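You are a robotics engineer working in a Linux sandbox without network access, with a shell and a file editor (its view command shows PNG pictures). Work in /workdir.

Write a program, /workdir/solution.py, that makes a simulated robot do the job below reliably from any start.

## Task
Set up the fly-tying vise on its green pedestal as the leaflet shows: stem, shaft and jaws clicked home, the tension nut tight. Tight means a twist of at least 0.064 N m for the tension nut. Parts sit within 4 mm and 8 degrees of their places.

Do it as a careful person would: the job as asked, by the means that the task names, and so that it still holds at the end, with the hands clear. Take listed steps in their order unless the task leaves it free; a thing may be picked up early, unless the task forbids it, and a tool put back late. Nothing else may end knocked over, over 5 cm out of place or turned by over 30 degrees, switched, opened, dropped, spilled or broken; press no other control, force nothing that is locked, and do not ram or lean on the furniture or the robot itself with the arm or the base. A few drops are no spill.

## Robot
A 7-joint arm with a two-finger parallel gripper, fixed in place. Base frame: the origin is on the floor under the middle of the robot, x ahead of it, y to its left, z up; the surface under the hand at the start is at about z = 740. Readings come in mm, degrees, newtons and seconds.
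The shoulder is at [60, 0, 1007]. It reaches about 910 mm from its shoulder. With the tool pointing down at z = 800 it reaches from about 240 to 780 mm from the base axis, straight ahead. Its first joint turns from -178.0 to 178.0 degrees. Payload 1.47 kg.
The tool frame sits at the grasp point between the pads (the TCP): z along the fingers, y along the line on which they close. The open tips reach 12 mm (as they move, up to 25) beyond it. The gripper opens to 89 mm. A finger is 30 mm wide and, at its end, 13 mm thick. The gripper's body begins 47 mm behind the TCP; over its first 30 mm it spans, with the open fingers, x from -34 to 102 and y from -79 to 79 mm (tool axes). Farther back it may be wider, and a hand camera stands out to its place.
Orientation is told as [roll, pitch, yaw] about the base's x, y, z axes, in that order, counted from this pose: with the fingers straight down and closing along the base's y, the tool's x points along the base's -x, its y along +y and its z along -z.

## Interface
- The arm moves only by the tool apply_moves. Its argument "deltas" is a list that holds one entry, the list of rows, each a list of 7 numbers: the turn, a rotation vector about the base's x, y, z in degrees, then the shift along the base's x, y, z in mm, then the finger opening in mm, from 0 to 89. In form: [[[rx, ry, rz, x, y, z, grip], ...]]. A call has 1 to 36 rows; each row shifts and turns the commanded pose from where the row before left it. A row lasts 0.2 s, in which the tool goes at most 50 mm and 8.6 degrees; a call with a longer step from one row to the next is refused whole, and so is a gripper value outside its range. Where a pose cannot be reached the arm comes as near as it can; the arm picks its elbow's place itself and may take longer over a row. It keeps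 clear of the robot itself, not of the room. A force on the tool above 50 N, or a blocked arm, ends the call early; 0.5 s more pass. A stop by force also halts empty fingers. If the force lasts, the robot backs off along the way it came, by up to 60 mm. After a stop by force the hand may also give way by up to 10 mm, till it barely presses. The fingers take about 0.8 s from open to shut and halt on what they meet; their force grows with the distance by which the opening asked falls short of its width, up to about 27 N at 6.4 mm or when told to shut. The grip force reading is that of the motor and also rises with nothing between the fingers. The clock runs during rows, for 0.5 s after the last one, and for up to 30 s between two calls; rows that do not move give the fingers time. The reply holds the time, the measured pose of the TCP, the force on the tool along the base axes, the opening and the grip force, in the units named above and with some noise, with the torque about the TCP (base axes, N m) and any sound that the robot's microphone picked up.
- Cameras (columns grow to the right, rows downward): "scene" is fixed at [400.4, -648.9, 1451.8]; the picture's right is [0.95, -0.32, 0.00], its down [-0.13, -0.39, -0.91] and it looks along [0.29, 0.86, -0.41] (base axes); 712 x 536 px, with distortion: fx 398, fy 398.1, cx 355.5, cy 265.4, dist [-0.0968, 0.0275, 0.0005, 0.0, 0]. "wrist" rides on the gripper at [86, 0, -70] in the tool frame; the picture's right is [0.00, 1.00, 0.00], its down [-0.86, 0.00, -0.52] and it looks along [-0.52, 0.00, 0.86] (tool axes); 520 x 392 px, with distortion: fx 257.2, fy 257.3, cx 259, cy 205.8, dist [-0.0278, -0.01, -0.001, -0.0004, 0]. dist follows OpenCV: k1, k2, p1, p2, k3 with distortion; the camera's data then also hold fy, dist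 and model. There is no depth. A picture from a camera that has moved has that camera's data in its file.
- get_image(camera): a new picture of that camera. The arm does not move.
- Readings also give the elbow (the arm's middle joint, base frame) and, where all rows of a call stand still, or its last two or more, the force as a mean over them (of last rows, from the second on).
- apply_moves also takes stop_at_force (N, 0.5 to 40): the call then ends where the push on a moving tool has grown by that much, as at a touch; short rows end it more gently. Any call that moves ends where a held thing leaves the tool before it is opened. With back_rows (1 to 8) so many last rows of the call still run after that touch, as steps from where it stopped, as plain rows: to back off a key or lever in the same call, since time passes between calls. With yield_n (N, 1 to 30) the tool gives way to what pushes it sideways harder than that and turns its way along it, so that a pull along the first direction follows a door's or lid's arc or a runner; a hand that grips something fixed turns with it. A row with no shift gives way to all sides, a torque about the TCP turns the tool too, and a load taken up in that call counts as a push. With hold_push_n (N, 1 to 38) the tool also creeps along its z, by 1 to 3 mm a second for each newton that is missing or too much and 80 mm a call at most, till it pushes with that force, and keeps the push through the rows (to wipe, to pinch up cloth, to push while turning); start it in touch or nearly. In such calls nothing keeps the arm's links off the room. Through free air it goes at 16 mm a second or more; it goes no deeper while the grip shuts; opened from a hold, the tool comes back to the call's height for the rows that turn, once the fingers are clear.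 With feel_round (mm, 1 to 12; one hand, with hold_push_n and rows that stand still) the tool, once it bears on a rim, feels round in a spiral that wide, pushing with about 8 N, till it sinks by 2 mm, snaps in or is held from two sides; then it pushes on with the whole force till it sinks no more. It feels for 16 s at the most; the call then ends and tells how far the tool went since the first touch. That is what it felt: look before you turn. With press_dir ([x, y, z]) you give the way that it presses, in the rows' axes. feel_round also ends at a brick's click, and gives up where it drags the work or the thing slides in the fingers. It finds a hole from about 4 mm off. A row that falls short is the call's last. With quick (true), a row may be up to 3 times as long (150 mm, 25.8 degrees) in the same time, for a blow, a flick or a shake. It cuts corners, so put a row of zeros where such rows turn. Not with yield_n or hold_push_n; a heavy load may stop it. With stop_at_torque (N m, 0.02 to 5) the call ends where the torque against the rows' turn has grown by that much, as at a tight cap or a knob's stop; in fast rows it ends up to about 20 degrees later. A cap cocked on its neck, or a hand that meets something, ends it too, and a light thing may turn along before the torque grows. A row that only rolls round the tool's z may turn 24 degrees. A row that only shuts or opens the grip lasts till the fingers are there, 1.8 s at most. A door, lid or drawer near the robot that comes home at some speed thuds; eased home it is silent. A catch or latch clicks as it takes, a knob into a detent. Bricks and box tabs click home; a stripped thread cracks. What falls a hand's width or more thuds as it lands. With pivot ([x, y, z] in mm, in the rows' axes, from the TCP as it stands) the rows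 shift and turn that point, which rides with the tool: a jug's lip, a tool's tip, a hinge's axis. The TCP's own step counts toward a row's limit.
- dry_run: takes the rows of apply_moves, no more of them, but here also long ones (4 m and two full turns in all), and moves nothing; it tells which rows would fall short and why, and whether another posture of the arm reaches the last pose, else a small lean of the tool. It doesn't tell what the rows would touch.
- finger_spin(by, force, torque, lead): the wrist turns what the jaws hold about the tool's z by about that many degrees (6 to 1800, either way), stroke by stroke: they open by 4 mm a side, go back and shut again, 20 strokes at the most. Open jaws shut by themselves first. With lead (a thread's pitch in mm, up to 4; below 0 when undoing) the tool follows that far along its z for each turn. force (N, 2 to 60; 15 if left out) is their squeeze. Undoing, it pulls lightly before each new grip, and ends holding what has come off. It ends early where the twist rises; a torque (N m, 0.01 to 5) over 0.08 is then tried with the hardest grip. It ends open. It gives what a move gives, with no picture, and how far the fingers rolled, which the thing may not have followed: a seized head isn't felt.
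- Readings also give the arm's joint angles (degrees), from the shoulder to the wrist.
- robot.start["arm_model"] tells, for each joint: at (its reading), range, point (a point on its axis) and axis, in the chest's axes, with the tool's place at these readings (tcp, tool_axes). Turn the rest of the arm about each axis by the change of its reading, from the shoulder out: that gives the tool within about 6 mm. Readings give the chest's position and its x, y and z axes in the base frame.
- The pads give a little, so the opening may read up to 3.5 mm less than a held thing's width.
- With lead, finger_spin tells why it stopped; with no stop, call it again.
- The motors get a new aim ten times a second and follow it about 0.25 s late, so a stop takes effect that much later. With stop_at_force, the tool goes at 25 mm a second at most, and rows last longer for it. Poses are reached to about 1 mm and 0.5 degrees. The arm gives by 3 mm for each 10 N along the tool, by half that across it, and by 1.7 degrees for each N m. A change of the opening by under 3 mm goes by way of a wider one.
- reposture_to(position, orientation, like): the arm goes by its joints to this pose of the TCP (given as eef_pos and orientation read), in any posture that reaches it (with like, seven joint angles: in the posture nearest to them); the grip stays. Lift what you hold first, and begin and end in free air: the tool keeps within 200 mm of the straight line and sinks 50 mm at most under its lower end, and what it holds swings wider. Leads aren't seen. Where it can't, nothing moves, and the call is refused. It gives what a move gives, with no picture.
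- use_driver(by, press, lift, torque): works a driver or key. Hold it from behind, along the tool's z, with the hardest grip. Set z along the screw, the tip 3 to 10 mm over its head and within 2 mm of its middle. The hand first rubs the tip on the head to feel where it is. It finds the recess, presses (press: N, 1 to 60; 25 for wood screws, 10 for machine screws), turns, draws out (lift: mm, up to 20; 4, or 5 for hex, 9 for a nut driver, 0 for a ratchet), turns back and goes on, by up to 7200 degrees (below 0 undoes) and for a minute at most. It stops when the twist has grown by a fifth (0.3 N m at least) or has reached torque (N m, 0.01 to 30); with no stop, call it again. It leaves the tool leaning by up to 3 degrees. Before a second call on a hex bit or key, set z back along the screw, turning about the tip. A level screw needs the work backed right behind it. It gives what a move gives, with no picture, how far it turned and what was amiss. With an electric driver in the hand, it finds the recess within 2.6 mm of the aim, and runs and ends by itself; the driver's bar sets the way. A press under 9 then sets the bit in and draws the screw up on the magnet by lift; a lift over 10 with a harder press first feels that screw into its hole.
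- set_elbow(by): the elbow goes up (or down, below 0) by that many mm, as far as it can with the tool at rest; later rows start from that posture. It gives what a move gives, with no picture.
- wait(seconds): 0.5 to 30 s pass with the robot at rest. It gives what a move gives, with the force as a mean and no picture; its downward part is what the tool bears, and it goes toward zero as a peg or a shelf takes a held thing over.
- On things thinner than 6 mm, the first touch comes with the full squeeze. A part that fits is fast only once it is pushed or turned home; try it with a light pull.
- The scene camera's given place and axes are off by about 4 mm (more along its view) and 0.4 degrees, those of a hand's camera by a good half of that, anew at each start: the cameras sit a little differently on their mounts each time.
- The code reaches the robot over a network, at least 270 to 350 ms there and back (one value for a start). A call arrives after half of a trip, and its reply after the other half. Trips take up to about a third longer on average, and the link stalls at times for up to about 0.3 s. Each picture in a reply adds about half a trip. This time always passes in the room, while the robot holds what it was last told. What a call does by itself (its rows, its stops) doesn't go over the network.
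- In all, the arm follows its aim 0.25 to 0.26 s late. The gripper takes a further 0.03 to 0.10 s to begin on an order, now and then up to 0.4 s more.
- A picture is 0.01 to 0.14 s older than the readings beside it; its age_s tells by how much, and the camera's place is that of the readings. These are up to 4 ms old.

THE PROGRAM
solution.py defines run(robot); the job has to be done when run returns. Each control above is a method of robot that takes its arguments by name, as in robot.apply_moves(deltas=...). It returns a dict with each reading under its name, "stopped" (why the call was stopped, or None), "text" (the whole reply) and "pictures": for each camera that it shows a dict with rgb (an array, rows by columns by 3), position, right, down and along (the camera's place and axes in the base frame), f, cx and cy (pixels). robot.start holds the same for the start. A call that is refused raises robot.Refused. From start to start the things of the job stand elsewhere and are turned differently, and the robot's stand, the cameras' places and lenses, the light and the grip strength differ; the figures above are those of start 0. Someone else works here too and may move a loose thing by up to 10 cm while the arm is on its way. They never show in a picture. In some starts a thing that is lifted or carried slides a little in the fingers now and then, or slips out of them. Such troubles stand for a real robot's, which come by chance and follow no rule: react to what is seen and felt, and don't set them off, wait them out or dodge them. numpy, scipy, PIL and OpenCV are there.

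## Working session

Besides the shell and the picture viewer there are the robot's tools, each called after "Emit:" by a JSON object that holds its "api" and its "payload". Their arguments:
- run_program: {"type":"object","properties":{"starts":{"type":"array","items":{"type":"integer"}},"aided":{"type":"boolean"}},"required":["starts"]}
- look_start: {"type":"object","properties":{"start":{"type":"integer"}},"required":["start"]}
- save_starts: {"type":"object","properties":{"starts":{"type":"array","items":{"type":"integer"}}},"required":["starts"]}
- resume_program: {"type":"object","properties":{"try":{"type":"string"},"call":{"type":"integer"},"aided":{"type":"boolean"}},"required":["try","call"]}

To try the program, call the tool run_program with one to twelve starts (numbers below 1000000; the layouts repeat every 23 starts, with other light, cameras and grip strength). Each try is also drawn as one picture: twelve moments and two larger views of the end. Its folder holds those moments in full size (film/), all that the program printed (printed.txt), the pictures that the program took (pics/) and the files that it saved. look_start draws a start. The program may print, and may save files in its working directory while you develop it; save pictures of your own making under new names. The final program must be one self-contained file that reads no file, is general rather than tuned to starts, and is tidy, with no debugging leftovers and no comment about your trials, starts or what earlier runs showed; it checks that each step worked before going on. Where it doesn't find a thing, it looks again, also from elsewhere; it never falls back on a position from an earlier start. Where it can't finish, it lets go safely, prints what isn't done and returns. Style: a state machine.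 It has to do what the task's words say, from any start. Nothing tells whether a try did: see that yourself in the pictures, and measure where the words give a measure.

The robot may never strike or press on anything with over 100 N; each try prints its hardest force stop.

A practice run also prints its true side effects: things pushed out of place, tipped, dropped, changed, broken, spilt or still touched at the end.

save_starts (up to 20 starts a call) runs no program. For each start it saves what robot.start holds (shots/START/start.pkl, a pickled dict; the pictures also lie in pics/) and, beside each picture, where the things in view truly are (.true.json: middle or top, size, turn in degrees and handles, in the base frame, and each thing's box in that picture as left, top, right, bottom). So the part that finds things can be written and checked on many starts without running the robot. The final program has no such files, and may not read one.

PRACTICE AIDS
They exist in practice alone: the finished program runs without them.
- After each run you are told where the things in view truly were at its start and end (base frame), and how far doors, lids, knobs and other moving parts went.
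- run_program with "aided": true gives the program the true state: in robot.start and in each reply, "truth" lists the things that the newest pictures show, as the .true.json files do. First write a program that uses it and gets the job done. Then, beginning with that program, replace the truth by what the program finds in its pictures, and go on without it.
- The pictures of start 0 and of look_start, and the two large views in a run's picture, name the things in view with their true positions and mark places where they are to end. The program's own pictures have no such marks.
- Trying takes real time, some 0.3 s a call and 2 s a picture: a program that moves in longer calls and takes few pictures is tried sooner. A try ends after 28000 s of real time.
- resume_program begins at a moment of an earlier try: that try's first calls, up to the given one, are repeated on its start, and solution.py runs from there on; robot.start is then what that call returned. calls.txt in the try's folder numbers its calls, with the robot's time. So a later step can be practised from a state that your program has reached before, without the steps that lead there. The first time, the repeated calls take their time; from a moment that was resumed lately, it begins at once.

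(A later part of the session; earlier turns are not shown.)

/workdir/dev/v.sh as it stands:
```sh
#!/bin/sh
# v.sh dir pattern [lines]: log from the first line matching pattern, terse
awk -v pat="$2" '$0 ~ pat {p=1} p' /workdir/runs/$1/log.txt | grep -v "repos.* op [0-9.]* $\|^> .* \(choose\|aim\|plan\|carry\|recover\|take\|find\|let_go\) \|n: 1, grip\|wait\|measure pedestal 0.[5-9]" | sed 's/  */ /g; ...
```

```bash
cd /workdir && grep -B7 -A3 "SETBACK.*\(slide\|refused\|no place to look\)" runs/041_start2/log.txt | sed 's/  */ /g' | cut -c1-230 | head -50; head -12 runs/041_start10/log.txt | cut -c1-200; grep -B3 -A12 "SETBACK.*calibrate" runs/041_start10/log.txt | grep -v repos | cut -c1-200; grep -B9 "SETBACK.*slipped" runs/041_start10/log.txt | grep -v "repos.* op [0-9.]* $"| cut -c1-200
```

```text
 237 apply {stop_at_force: 4, sum: [-0.0, -0.0, -40.0], n: 14, grip: 34.6} t 411.3 [446.5, -60.7, 787.0] F [-0.1, -0.2, 0.9] op 34.3 
 238 apply {stop_at_force: 2, sum: [-0.0, -0.0, -8.9], n: 13, grip: 34.6} t 414.5 [445.9, -60.6, 781.2] F [-0.1, 0.3, 0.3] op 34.3 stopped in row 12: the force on the tool changed by as much as was asked; the commanded pose now li
 239 apply {sum: [0.0, 0.0, 0.0], n: 1, grip: 0.0} t 416.0 [446.2, -61.1, 781.7] F [1.1, -1.2, 0.6] op 25.2 
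 240 apply {stop_at_force: 25, sum: [-5.2, 17.3, 1.8], n: 7, grip: 0.0} t 418.2 [440.8, -44.4, 781.9] F [1.9, -7.0, -1.3] op 25.2 
 241 apply {stop_at_force: 25, sum: [-3.9, 17.9, -0.0], n: 7, grip: 0.0} t 420.4 [439.1, -27.5, 781.9] F [2.2, -7.1, 0.6] op 25.2 
 242 apply {stop_at_force: 25, sum: [-2.0, 18.2, -0.0], n: 7, grip: 0.0} t 422.7 [434.3, -10.6, 781.7] F [4.0, -6.1, -4.9] op 25.2 
 243 apply {stop_at_force: 25, sum: [-0.1, 18.3, -0.0], n: 7, grip: 0.0} t 424.3 [433.7, -4.4, 780.8] F [-1.5, 1.0, 1.7] op 25.2 stopped in row 4: the force on the tool changed by as much as was asked; the commanded pose now lies 
! SETBACK 243 drag stem the pedestal does not slide
> 243 recover stem cpu 48
 244 wait {seconds: 0.5} t 425.6 [433.9, -4.6, 780.8] F [-2.1, 1.6, 0.5] op 25.2 
 245 apply {sum: [0.0, 0.0, 0.0], n: 1, grip: 34.2} t 426.9 [435.7, -5.9, 783.3] F [-0.2, 0.7, 0.2] op 34.1 
--
 594 repos t 1030.3 [273.2, 36.7, 920.1] F [-0.8, -0.2, -0.5] op 18.3 
 595 repos t 1031.5 [273.7, 36.6, 999.9] F [-0.1, 0.1, 0.1] op 18.3 ELBOW 16 [-103. 34. 139. 134. 156. -75. -30.]
 596 repos t 1032.9 [369.4, 26.0, 960.3] F [-0.3, 0.8, -0.9] op 18.3 
 597 repos t 1034.2 [459.6, 16.2, 938.7] F [0.3, -0.4, -0.2] op 18.3 
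 598 repos t 1035.5 [530.1, 13.6, 934.5] F [-0.8, 0.3, -1.1] op 18.3 
 599 repos t 1036.8 [591.5, 21.3, 941.1] F [-0.2, -0.8, -0.6] op 18.3 
 599 reposture_to REFUSED it found no way there; nothing moved {'position': array([631. , 62.1, 979.1]), 'orientation': array([-33.3, 25.8, 154.8]), 'like': array([-38.4, 2.5, 43.2, 126.4, 49.3, 20.9, -20.3])}
! SETBACK 599 carry sight arm the arm refused a move (it found no way there; nothing moved)
> 599 recover sight arm cpu 75
 600 wait {seconds: 0.5} t 1038.5 [591.2, 21.3, 941.0] F [0.0, 0.0, -0.5] op 18.3 left 66.5 side [-116.5 -87.8 0.2] 
> 600 choose sight arm cpu 75
> 600 aim sight arm cpu 75
 600 reposture_to REFUSED it found no way there; nothing moved {'position': array([614.4, 83.2, 965.3]), 'orientation': array([-23.5, 32.1, 175.6]), 'like': array([-36.7, 1.5, 43.5, 128.5, 48.7, 22.2, -37.2])}
 600 reposture_to REFUSED it found no way there; nothing moved {'position': array([574.6, 254.6, 924.8]), 'orientation': array([-33.3, 26.4, 179.1]), 'like': array([-30.1, 13.2, 57. , 128.2, 50. , 12.9, -30.6])}
 600 reposture_to REFUSED it found no way there; nothing moved {'position': array([619.3, -23.7, 947.3]), 'orientation': array([-41.7, -12.4, 106.8]), 'like': array([-46.3, 4.4, 40.7, 128.2, 62.1, 24.4, 18.6])}
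! SETBACK 600 aim sight arm there is no place to look from
> 600 recover sight arm cpu 75
 601 wait {seconds: 0.5} t 1040.9 [591.2, 21.3, 941.0] F [0.2, -0.2, 0.2] op 18.3 left 66.5 side [-116.5 -87.8 0.2] 
> 601 choose sight arm cpu 75
> 0 find_pedestal None cpu 0
> 0 survey None cpu 1
   1 repos  t 3.0 [310.6, -228.5, 1047.3] F [0.0, -0.1, -0.1] op 88.9 
   2 repos  t 5.3 [227.1, -256.7, 946.7] F [0.2, 0.7, 0.7] op 88.9 
   4 repos  t 7.9 [348.1, -359.5, 1133.6] F [0.1, 0.6, -0.2] op 88.9 
   5 repos  t 9.8 [464.3, -240.9, 1096.5] F [-1.1, 0.2, 0.1] op 88.9 
   6 repos  t 11.2 [452.0, -194.9, 1046.0] F [-0.7, -0.5, 0.1] op 88.9 
   7 repos  t 12.6 [401.8, -157.3, 1002.3] F [0.2, 0.4, 1.1] op 88.9 
   8 repos  t 13.9 [332.4, -139.4, 987.6] F [-1.0, 0.5, 0.3] op 88.9 
   10 repos  t 16.2 [365.8, 14.5, 947.9] F [-0.7, -0.2, -0.6] op 88.9 
   12 repos  t 18.2 [471.5, 46.1, 1012.1] F [-0.6, 0.0, 0.4] op 88.9 
   13 repos  t 19.5 [548.7, 79.6, 1113.2] F [0.3, 0.8, 0.2] op 88.9 
! SETBACK 62 calibrate None the pedestal is not where it was
> 62 recover None cpu 19
   63 wait {seconds: 0.5} t 101.0 [417.9, -15.8, 846.8] F [0.3, -0.6, -0.6] op 88.9 
> 63 survey None cpu 19
   237 apply {sum: [0.0, 0.0, 0.0], n: 1, grip: 27.6} t 381.6 [301.8, -209.8, 816.1] F [-0.8, 0.6, 0.0] op 27.6 
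 measure stacker cup 0.74 moved [-0.3 -0.6 -0.6] [ 0.4  0.8 -0. ]  err [ 0.1 -0.6 -0.6] 1
   241 apply {stop_at_force: 4, sum: [0.0, 0.0, -45.0], n: 15, grip: 27.6} t 388.9 [307.2, -248.9, 775.2] F [-0.4, -0.2, -0.9] op 27.6 
   242 apply {sum: [0.0, 0.0, 0.0], n: 1, grip: 0.0} t 390.1 [307.0, -248.8, 775.2] F [0.4, -0.9, -0.1] op 18.6 
   244 apply {stop_at_force: 8, sum: [0.0, 0.0, 45.0], n: 16, grip: 0.0} t 394.8 [308.0, -248.6, 820.9] F [0.5, 0.3, 0.0] op 18.6 left 29.6 side [203.1 100.7  -0. ] 
> 244 carry stacker cup cpu 42
! SETBACK 245 carry stacker cup it slipped out of the fingers
```

```bash
cd /workdir && sed -n '/^> 5[0-9][0-9] plan sight arm/,/put_on sight arm/p' runs/041_start2/log.txt | sed 's/  */ /g' | cut -c1-200 | head -60; cat src/b_kinematics.py | sed -n 1,106p; sed -n '/^> .* calibrate/,/SETBACK/p' runs/041_start10/log.txt | head -20 | grep -v "repos.* op [0-9.]* $" | cut -c1-200;  grep "stock\|mount" runs/041_start10/log.txt
```

```text
> 572 plan sight arm cpu 71
 plan fit g0.1 c1.4 lean 2/5 short 0 w 19.7 [ 0. -1.7 26.3] r[-124.7 -124.7 -5.4] 3s
> 572 take sight arm cpu 74
 573 apply {sum: [0.0, 0.0, 0.0], n: 1, grip: 28.7} t 996.0 [306.2, 3.1, 840.9] F [-1.1, -0.2, -0.2] op 28.5 
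 574 repos t 997.4 [330.8, 5.8, 884.3] F [0.0, 0.9, -0.5] op 28.5 
 575 repos t 998.6 [357.9, 6.0, 936.9] F [-0.3, 0.7, 0.6] op 28.5 
 576 repos t 1000.0 [397.0, 9.5, 1008.3] F [1.1, 1.2, -1.3] op 28.5 
 577 repos t 1001.8 [545.0, 190.1, 969.3] F [-0.2, -0.7, -0.1] op 28.5 
 578 repos t 1003.7 [633.3, 170.4, 992.3] F [0.6, -0.2, -0.7] op 28.5 
 579 repos t 1005.6 [570.2, 84.8, 965.9] F [0.4, -0.2, -0.8] op 28.5 
 580 repos t 1006.9 [505.9, 63.3, 957.2] F [-0.6, -0.1, 1.2] op 28.5 
 581 repos t 1008.2 [436.7, 50.5, 960.9] F [-1.2, 0.9, -0.3] op 28.5 ELBOW 13 [-89. 28. 120. 131. 132. -49. -26.]
 582 repos t 1009.5 [349.8, 42.8, 976.5] F [0.2, 0.0, -0.7] op 28.5 ELBOW 12 [-96. 31. 130. 133. 145. -63. -28.]
 583 repos t 1010.8 [271.8, 37.7, 1001.6] F [-0.5, 0.6, -0.5] op 28.5 ELBOW 14 [-103. 34. 139. 134. 156. -75. -30.]
 584 repos t 1012.1 [272.9, 38.6, 920.6] F [0.6, 0.9, 0.1] op 28.5 
 585 repos t 1013.3 [273.1, 38.8, 860.9] F [1.4, -0.1, 0.0] op 28.5 
 586 repos t 1014.6 [271.7, 38.4, 812.2] F [0.2, -0.1, 0.0] op 28.5 
 measure sight arm 0.67 moved [-0.3 0.1 -0.2] [-0.5 0.7 0.1] err [-0.5 0.3 -0.7] 1
 588 apply {stop_at_force: 4, sum: [0.4, -1.5, -40.0], n: 14, grip: 28.7} t 1018.8 [271.4, 36.7, 770.2] F [0.6, 0.5, -0.4] op 28.5 
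 589 apply {stop_at_force: 2, sum: [0.0, -0.2, -7.6], n: 11, grip: 28.7} t 1021.5 [272.7, 36.1, 765.6] F [0.1, -0.2, -0.2] op 28.5 stopped in row 9: the force on the tool changed by as much as was ask
 590 apply {sum: [0.0, 0.0, 0.0], n: 1, grip: 0.0} t 1023.0 [272.5, 36.1, 765.8] F [-0.1, -0.9, 0.5] op 18.3 
 592 apply {stop_at_force: 8, sum: [0.0, 0.0, 45.0], n: 16, grip: 0.0} t 1027.5 [272.0, 36.2, 810.5] F [0.2, 0.0, 0.2] op 18.3 left -72.0 side [ 219.1 -100.8 -0.4] 
> 592 carry sight arm cpu 74
 593 repos t 1029.0 [272.4, 37.3, 860.2] F [0.3, -0.3, 0.0] op 18.3 
 594 repos t 1030.3 [273.2, 36.7, 920.1] F [-0.8, -0.2, -0.5] op 18.3 
 595 repos t 1031.5 [273.7, 36.6, 999.9] F [-0.1, 0.1, 0.1] op 18.3 ELBOW 16 [-103. 34. 139. 134. 156. -75. -30.]
 596 repos t 1032.9 [369.4, 26.0, 960.3] F [-0.3, 0.8, -0.9] op 18.3 
 597 repos t 1034.2 [459.6, 16.2, 938.7] F [0.3, -0.4, -0.2] op 18.3 
 598 repos t 1035.5 [530.1, 13.6, 934.5] F [-0.8, 0.3, -1.1] op 18.3 
 599 repos t 1036.8 [591.5, 21.3, 941.1] F [-0.2, -0.8, -0.6] op 18.3 
 599 reposture_to REFUSED it found no way there; nothing moved {'position': array([631. , 62.1, 979.1]), 'orientation': array([-33.3, 25.8, 154.8]), 'like': array([-38.4, 2.5, 43.2, 126.4, 49.3, 20.9,
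! SETBACK 599 carry sight arm the arm refused a move (it found no way there; nothing moved)
> 599 recover sight arm cpu 75
 600 wait {seconds: 0.5} t 1038.5 [591.2, 21.3, 941.0] F [0.0, 0.0, -0.5] op 18.3 left 66.5 side [-116.5 -87.8 0.2] 
> 600 choose sight arm cpu 75
> 600 aim sight arm cpu 75
 600 reposture_to REFUSED it found no way there; nothing moved {'position': array([614.4, 83.2, 965.3]), 'orientation': array([-23.5, 32.1, 175.6]), 'like': array([-36.7, 1.5, 43.5, 128.5, 48.7, 22.2,
 600 reposture_to REFUSED it found no way there; nothing moved {'position': array([574.6, 254.6, 924.8]), 'orientation': array([-33.3, 26.4, 179.1]), 'like': array([-30.1, 13.2, 57. , 128.2, 50. , 12.
 600 reposture_to REFUSED it found no way there; nothing moved {'position': array([619.3, -23.7, 947.3]), 'orientation': array([-41.7, -12.4, 106.8]), 'like': array([-46.3, 4.4, 40.7, 128.2, 62.1, 24.
! SETBACK 600 aim sight arm there is no place to look from
> 600 recover sight arm cpu 75
 601 wait {seconds: 0.5} t 1040.9 [591.2, 21.3, 941.0] F [0.2, -0.2, 0.2] op 18.3 left 66.5 side [-116.5 -87.8 0.2] 
> 601 choose sight arm cpu 75
> 601 aim sight arm cpu 75
 601 reposture_to REFUSED it found no way there; nothing moved {'position': array([595.9, 158.9, 945.1]), 'orientation': array([ -18.6, 38.1, -176.6]), 'like': array([-38.5, 4.3, 58.6, 133.2, 54.1, 6.
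 601 reposture_to REFUSED it found no way there; nothing moved {'position': array([610.1, 97.9, 965. ]), 'orientation': array([-37.5, 11.4, 140.8]), 'like': array([-36.1, 1.1, 44.4, 128.8, 48.9, 22.2,
 602 repos t 1043.6 [675.4, -19.3, 978.1] F [0.7, -0.1, -0.5] op 18.3 
 603 repos t 1045.5 [632.1, -96.4, 983.5] F [-0.8, -0.9, -0.7] op 18.3 
 604 repos t 1047.3 [462.6, -191.6, 978.7] F [-0.3, 0.1, 0.0] op 18.3 
 605 repos t 1048.4 [463.2, -191.2, 929.2] F [0.2, 0.2, -0.3] op 18.3 
 measure pedestal 0.58 moved [ 0.4 -1.7 0. ] [ 0. 0. -0.4] err [ 0.6 -1.7 -0.2] 1
 measure bobbin cradle 0.48 moved [-0. -0. -0.] [ 0. -0. -13.9] rel [ 0.3 0.1 -1. ] r[ 0.6 -3.9 -14.8] err [17.7 -2.6 -1.6] 1
 607 repos t 1051.1 [495.8, -24.8, 1017.7] F [0.2, -0.1, 0.2] op 18.3 
 608 repos t 1052.2 [494.1, -26.0, 967.5] F [-0.5, -0.4, -1.0] op 18.3 
 610 repos t 1055.3 [479.1, -63.5, 977.0] F [-0.4, 0.4, -0.3] op 18.3 
 612 repos t 1058.5 [489.7, -107.3, 967.2] F [-0.2, 0.9, 0.3] op 18.3 
 measure stem 0.55 moved [ 0.7 1.9 -0.2] [-0.1 -0.4 -0. ] rel [-1.6 0.7 -0.2] r[ 0.3 -0.1 -0. ] err [-0.1 0.1 -0.7] 3
> 613 plan sight arm cpu 76
 plan park g0.1 c0.1 lean -1/5 short 1.5 w 19.7 [ 0. -1.7 26.3] r[-124.7 -124.7 -5.4] 0s
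> 613 carry sight arm cpu 76
# ---------------------------------------------------------------------------
# The arm's kinematics and the hand's shape.
# ---------------------------------------------------------------------------

SHOULDER = vec(60, 0, 1007)
UPPER_ARM, FOREARM = vec(52.5, 0, 293), vec(-77.5, 0, 342.6)
WRIST_TO_FLANGE, FLANGE_TO_TCP = vec(-76, 0, 97), vec(0, 0, 149.8)
TOOL_TWIST = np.diag([-1.0, -1, 1])
TOOL_DOWN = np.diag([-1.0, 1, -1])
JOINT_LOW = vec(-170, -110, -170, 3, -170, -90, -170)
JOINT_HIGH = vec(170, 112, 170, 165, 170, 170, 170)
CAMERA_MOUNT = pose((85.5, 0, -70.3), rotation((-24.368, -24.367, 87.587)))
STRIDE = vec(70, 50, 70, 50, 60, 50, 90)
WIDE_OPEN = 89.0


def about(axis, angles):
    """Rotation matrices about y or z, one for each angle."""
    cos, sin = np.cos(np.radians(angles)), np.sin(np.radians(angles))
    result = np.zeros(np.shape(angles) + (3, 3))
    i, j, k = (2, 0, 1) if axis == "y" else (0, 1, 2)
    result[..., i, i] = result[..., j, j] = cos
    result[..., j, i], result[..., i, j], result[..., k, k] = sin, -sin, 1
    return result


def forward(joints):
    """The tool's pose and the places of shoulder, elbow, wrist and flange."""
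    q = np.moveaxis(np.asarray(joints, float), -1, 0)
    upper = about("z", q[0]) @ about("y", q[1]) @ about("z", q[2])
    fore = upper @ about("y", q[3])
    hand = fore @ about("z", q[4]) @ about("y", q[5])
    elbow = SHOULDER + upper @ UPPER_ARM
    wrist = elbow + fore @ FOREARM
    flange = wrist + hand @ WRIST_TO_FLANGE
    tool = np.zeros(q.shape[1:] + (4, 4))
    tool[..., :3, :3] = hand @ about("z", q[6]) @ TOOL_TWIST
    tool[..., :3, 3], tool[..., 3, 3] = flange + hand @ FLANGE_TO_TCP, 1
    return tool, np.stack([SHOULDER + 0 * elbow, elbow, wrist, flange], -2)


def triad(first, second):
    side = unit(np.cross(first, second))
    return np.stack([first, side, np.cross(first, side)], -1)


def postures(tool, rolls=np.arange(-168.0, 169, 2)):
    """The joint angles that reach the pose, for each angle of the last joint."""
    hand = tool[:3, :3] @ TOOL_TWIST @ about("z", -rolls)
    reach = tool[:3, 3] - hand @ (WRIST_TO_FLANGE + FLANGE_TO_TCP) - SHOULDER
    a, b = norm(UPPER_ARM), norm(FOREARM)
    bend = ((reach ** 2).sum(1) - a * a - b * b) / (2 * a * b)
    q4 = angle_between(UPPER_ARM, FOREARM) + np.degrees(np.arccos(np.clip(bend, -1, 1)))
    elbow = about("y", q4)
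    line, own_line = unit(reach), unit(UPPER_ARM + elbow @ FOREARM)
    cos = (own_line * elbow[:, :, 2]).sum(1)
    sin = np.sqrt(1 - cos ** 2)
    lean = (hand[:, :, 1] * line).sum(1)
    u = unit(hand[:, :, 1] - lean[:, None] * line)
    swivel = -cos * lean / np.maximum(sin * np.sqrt(1 - lean ** 2), 1e-9)
    keep = np.tile((np.abs(bend) < 0.985) & (np.abs(swivel) < 1), 2)
    if not keep.any():
        return np.zeros((0, 7))
    aside = np.cross(line, u) * np.sqrt(np.maximum(1 - swivel ** 2, 0))[:, None]
    fore = np.vstack([cos[:, None] * line + sin[:, None] * (swivel[:, None] * u + s * aside) for s in (1, -1)])[keep]
    index = np.tile(np.arange(len(rolls)), 2)[keep]
    upper = triad(line[index], fore) @ triad(own_line[index], elbow[index, :, 2]).transpose(0, 2, 1)
    rest = (upper @ elbow[index]).transpose(0, 2, 1) @ hand[index]
    q = np.degrees(np.c_[np.arctan2(upper[:, 1, 2], upper[:, 0, 2]), np.arccos(np.clip(upper[:, 2, 2], -1, 1)),
                         np.arctan2(upper[:, 2, 1], -upper[:, 2, 0]), np.radians(q4[index]),
                         np.arctan2(-rest[:, 0, 1], rest[:, 1, 1]), np.arctan2(-rest[:, 2, 0], rest[:, 2, 2]),
                         np.radians(rolls[index])])
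    q = np.vstack([q, wrap(q * vec(1, -1, 1, 1, 1, 1, 1) + vec(180, 0, 180, 0, 0, 0, 0))])
    return q[((q > JOINT_LOW) & (q < JOINT_HIGH)).all(1)]


def strain(joints):
    """How awkward postures are: elbow out to the side, joints near their ends."""
    places = forward(joints)[1]
    line = unit(places[..., 2, :] - SHOULDER)
    out = places[..., 1, :] - SHOULDER
    out = unit(out - line * (out * line).sum(-1, keepdims=True))
    swivel = np.degrees(np.arccos(np.clip((out * unit(Z - line * line[..., 2:])).sum(-1), -1, 1)))
    room = np.minimum(joints - JOINT_LOW, JOINT_HIGH - joints)
    return ((swivel / 45) ** 2 + (np.maximum(0, 1 - room / 25) ** 2).sum(-1) + (joints[..., 2] / 90) ** 2
            + (joints[..., 4] / 130) ** 2 + (np.maximum(0, 60 - joints[..., 3]) / 20) ** 2)


def stages(stops):
    """Postures along the straight lines between the stops, in strides that the
    arm takes without choosing another posture; a wrist bent far back needs short ones."""
    found = []
    for first, second in zip(stops, stops[1:]):
        line = np.linspace(first, second, 101)[1:]
        efforts = np.tile(np.abs(second - first) / STRIDE, (100, 1))
        efforts[line[:, 5] < -20, 5] *= 3.3
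        total = efforts.max(1).cumsum() / 100
        count = int(total[-1]) + 1
        found += [*line[np.searchsorted(total, total[-1] * np.arange(1, count) / count)], second]
    return found


def tip_reach(opening):
    """How far the finger tips stand beyond the TCP."""
    return np.sqrt(55 ** 2 - ((opening - 19) / 2) ** 2) - 29.8

> 40 calibrate None cpu 18
! SETBACK 62 calibrate None the pedestal is not where it was
> 102 calibrate None cpu 33
 stock 15 missing [] True
 stock 15 missing [] True
 mount [-0.6 -0.5  5.2] r[ 0.3  0.1 -0. ] ped [494.8 -79.6 740. ] r[-0.   0.  77.1] err [-0.2  0.4 -0.2]
```

```bash
cd /workdir && dev/v.sh 041_start2 "turn_pedestal" 44 | cut -c1-150; ls runs/041_start2/pics | awk -F_ '$1>205 && $1<290' | grep png | tr '\n' ' '
```

```text
> 232 turn_pedestal stem cpu 40
 drags RRRRRRSSSSSSS park [] 7s
> 232 drag stem cpu 48
 237 {saf: 4, sum: [-0.0, -0.0, -40.0], n: 14, grip: 34.6} [446.5, -60.7, 787.0] F [-0.1, -0.2, 0.9] op 34.3 
 238 {saf: 2, sum: [-0.0, -0.0, -8.9], n: 13, grip: 34.6} [445.9, -60.6, 781.2] F [-0.1, 0.3, 0.3] op 34.3 stopped in row 12: touch; the commanded pos
 240 {saf: 25, sum: [-5.2, 17.3, 1.8], n: 7} [440.8, -44.4, 781.9] F [1.9, -7.0, -1.3] op 25.2 
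 241 {saf: 25, sum: [-3.9, 17.9, -0.0], n: 7} [439.1, -27.5, 781.9] F [2.2, -7.1, 0.6] op 25.2 
 242 {saf: 25, sum: [-2.0, 18.2, -0.0], n: 7} [434.3, -10.6, 781.7] F [4.0, -6.1, -4.9] op 25.2 
 243 {saf: 25, sum: [-0.1, 18.3, -0.0], n: 7} [433.7, -4.4, 780.8] F [-1.5, 1.0, 1.7] op 25.2 stopped in row 4: touch; the commanded pose now lies on 
! SETBACK 243 drag stem the pedestal does not slide
 246 {saf: 8, sum: [-0.6, 1.0, 59.7], n: 12, grip: 34.2} [436.2, -4.3, 842.0] F [-0.5, -0.1, 0.1] op 34.1 
> 246 turn_pedestal stem cpu 48
 drags RRRSSSSSS park [] 1s
> 256 drag stem cpu 49
 260 {saf: 4, sum: [-0.0, -0.0, -40.0], n: 14, grip: 34.6} [436.4, -5.1, 787.0] F [-0.2, -0.3, -0.5] op 33.9 
 261 {saf: 2, sum: [-0.0, -0.0, -8.9], n: 13, grip: 34.6} [436.0, -5.5, 780.4] F [-0.2, 0.0, 0.7] op 33.9 stopped in row 11: touch; the commanded pose
 263 {saf: 25, sum: [1.1, 18.9, 1.8], n: 7} [436.0, 11.3, 781.7] F [-2.5, -5.0, 0.4] op 25.2 
 264 {saf: 25, sum: [3.0, 18.1, -0.0], n: 7} [439.0, 29.7, 782.7] F [-0.1, -6.5, 0.2] op 25.2 
 265 {saf: 25, sum: [4.9, 17.7, -0.0], n: 7} [442.3, 48.5, 783.1] F [-0.2, -5.8, 0.3] op 25.2 
 267 {saf: 8, sum: [0.0, 0.0, 60.0], n: 12, grip: 39.6} [444.3, 50.8, 844.8] F [0.1, 0.4, 0.5] op 39.9 
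> 267 turn_pedestal stem cpu 49
 drags SSSSSS park [] 1s
> 277 drag stem cpu 50
 281 {saf: 4, sum: [-0.0, -0.0, -45.0], n: 16, grip: 30.8} [555.3, -0.4, 783.9] F [-0.6, -0.7, 0.4] op 30.4 
 283 {saf: 25, sum: [-8.5, -14.2, 0.0], n: 6} [549.2, -13.0, 783.7] F [5.5, 5.5, 0.4] op 22.0 
 284 {saf: 25, sum: [-9.9, -13.2, 0.0], n: 6} [539.1, -25.3, 784.9] F [4.1, 6.8, 0.5] op 22.0 
 285 {saf: 25, sum: [-11.3, -12.1, 0.0], n: 6} [529.6, -38.1, 785.2] F [5.4, 6.1, 0.0] op 22.0 
 286 {saf: 25, sum: [-12.5, -10.9, 0.0], n: 6} [516.8, -48.3, 785.9] F [6.2, 6.6, 1.5] op 22.0 
 288 {saf: 8, sum: [0.0, 0.0, 60.0], n: 12, grip: 35.8} [510.7, -52.8, 845.7] F [-0.2, -1.0, 0.2] op 36.3 
> 288 turn_pedestal stem cpu 50
 drags SS park [] 1s
> 295 drag stem cpu 51
 299 {saf: 4, sum: [-0.0, -0.0, -45.0], n: 16, grip: 30.8} [516.8, -45.9, 784.7] F [0.3, 0.2, 0.2] op 30.4 
 301 {saf: 25, sum: [-13.6, -9.5, 0.0], n: 6} [506.5, -55.8, 784.9] F [5.8, 2.6, 0.0] op 21.9 
 302 {saf: 25, sum: [-14.5, -8.0, 0.0], n: 6} [492.4, -62.8, 785.4] F [7.4, -0.1, 0.6] op 21.9 
 304 {saf: 8, sum: [0.0, 0.0, 60.0], n: 12, grip: 35.8} [488.0, -66.4, 845.8] F [-0.8, 0.1, 0.4] op 35.7 
> 304 turn_pedestal stem cpu 51
 drags park [] 6s
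 close stem 0.62 [489.8 379.4 747.3] r[ 0.1 0.1 -90.2] moved [-0.3 0.7 -0.7] tilt 0 err [-0.1 0.2 -1.1] 3
 plan fit g0.0 c0.2 lean 0/0 short 0 w 9.3 [ 0. 0. 136.2] r[127.3 127.3 0. ] 0s
 measure stem 0.68 moved [-0.2 0.2 -0.2] [-0.1 0.2 0.1] err [-0. 0.5 -1.3] 1
 327 {saf: 4, sum: [-0.0, 0.1, -45.0], n: 16, grip: 18.3} [489.6, 380.0, 882.9] F [0.1, -0.1, 0.1] op 18.3 
 330 {saf: 8, sum: [0.0, 0.0, 45.0], n: 16} [490.0, 379.0, 926.6] F [-0.6, 0.3, -1.2] op 9.0 left 36.4 side [ 2.5 -443.9 0. ] 
 slid False true [-0. 0.2 -1.4] 0.78
214_wrist.png 216_wrist.png 219_wrist.png 221_wrist.png 223_wrist.png 228_wrist.png 230_wrist.png 234_wrist.png 237_wrist.png 241_wrist.png 244_wrist.png 247_wrist.png 257_wrist.png 259_wrist.png 262_wrist.png 265_wrist.png 267_wrist.png 269_wrist.png 
```

```bash
cd /workdir && grep -oh "heard: [a-z, ]*" runs/*/log.txt | sort | uniq -c; grep "heard" runs/040_start3/log.txt | sed 's/  */ /g' | awk '{print $1,$2,$(NF-2),$(NF-1),$NF}' | tr '\n' ';'; grep "heard" runs/041_start5/log.txt | sed 's/  */ /g' | awk '{print $1,$2,$(NF-2),$(NF-1),$NF}' | tr '\n' ';'; echo; dev/v.sh 041_start5 "check crank" 22; ls runs/041_start5 | tail -22 | tr '\n' ' '
```

```text
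      6 heard: pop
      2 heard: pop 
     19 heard: snap
      3 heard: snap 
      7 heard: thud
      1 heard: thud 
      1 heard: thud, thud
1172 apply 1.4] heard: snap;2125 repos 88.7 heard: pop;2127 repos heard: pop FORCE;2128 repos 88.5 heard: snap;2134 repos heard: snap FORCE;2139 repos 88.0 heard: pop;2190 repos heard: snap FORCE;296 apply ] heard: snap;909 apply -0.4] heard: snap;910 apply -0.8] heard: pop;
> 1202 check crank cpu 106
 measure pedestal 0.42 moved [-0.1 -0.3 -0. ] [ 0. -0. 0.4] err [ 0.3 -0.2 -0.2] 3
 measure pedestal 0.30 moved [ 1.2 0.1 -0. ] [-0. -0. 0.7] err [-0.3 -5.9 -0.2] 3
 measure pedestal 0.30 moved [ 2.2 0.3 -0. ] [ 0. -0. 0.9] err [-0.4 -5.7 -0.2] 3
! SETBACK 1227 check crank the pedestal is not where it was
> 1228 check crank cpu 108
 measure bobbin cradle 0.44 moved [ 0. 0.1 -0. ] [-0. -0.1 0.5] rel [0.4 1. 0.3] r[ 0.9 -4.5 1.1] err [-0.9 0.1 -1.2] 3
 measure sight arm 0.41 moved [ 0.1 0.1 -0.1] [0. 0.1 0.4] rel [0.3 0.4 1.2] r[-0.5 -4.2 0.8] err [-1.4 0.9 -0.1] 3
 measure crank 0.18 moved [2.3 1.2 2.9] [-0.3 3. -4.9] rel [-1.9 -0.5 2.4] r[ 1. -3. -2.2] err [ 90.4 -5.6 205.9] 3
 measure crank 0.20 moved [10.1 -2.8 3. ] [-4.9 -9.6 3.3] rel [-10.7 -0.2 2.5] r[-0. 10.3 6. ] err [ 91.7 -7.3 205.6] 6
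! SETBACK 1259 check crank it is not on the vise
 measure bobbin cradle 0.44 moved [-0.1 0.1 -0. ] [ 0. -0.1 -0.1] rel [0.5 1. 0.2] r[ 0.9 -4.4 1. ] err [ 0.9 -0.9 -1.1] 3
 measure sight arm 0.43 moved [-0. 0. -0.] [-0. -0. -0.] rel [0.3 0.3 1.1] r[-0.5 -4.1 0.8] err [ 0.4 0. -0.1] 3
 measure head 0.54 moved [-0.5 1.1 0.8] [-0.2 -0.4 -1.5] rel [ 0.6 -0.2 0.2] r[-0.6 0. 1.2] err [-0.3 0.6 0.1] 3
> 1279 hunt crank cpu 112
 hunt ['crank'] ['[340.9 462.1 744.4] r[ -2.6 0.8 -142.7]']
 close crank 0.41 [340.5 461.6 745.2] r[ -2.3 0.9 -142.8] moved [-0.4 -0.5 0.7] tilt 2 err [-0. -0.3 -0.1] 3
! SETBACK 1303 plan crank the hand has no room for it
> 1304 survey crank cpu 117
 stock 15 missing [] True
 measure bobbin cradle 0.46 moved [0. 0. 0.] [ 0. -0. -0.5] rel [0.5 0.9 0.2] r[ 0.8 -4.4 0.5] err [ 0.4 -0.4 -1.1] 3
 measure sight arm 0.47 moved [-0. 0. -0.] [ 0. 0. -0.8] rel [0.4 0.3 1.1] r[-0.5 -4.1 -0. ] err [-0.4 0.4 -0.1] 3
p1075_find_washer.pkl p1092_held_washer.pkl p1197_held_crank.pkl p1227_check_pedestal.pkl p1251_check_crank.pkl p1259_check_crank.pkl p1294_hunt.pkl p1303_find_crank.pkl p1344_survey.pkl p1374_find_crank.pkl p1404_find_crank.pkl p1472_survey.pkl p1569_find_crank.pkl p1609_survey.pkl p1677_find_crank.pkl p1711_find_crank.pkl p1744_survey.pkl p1775_find_crank.pkl p1807_find_crank.pkl pics printed.txt solution.py 
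```

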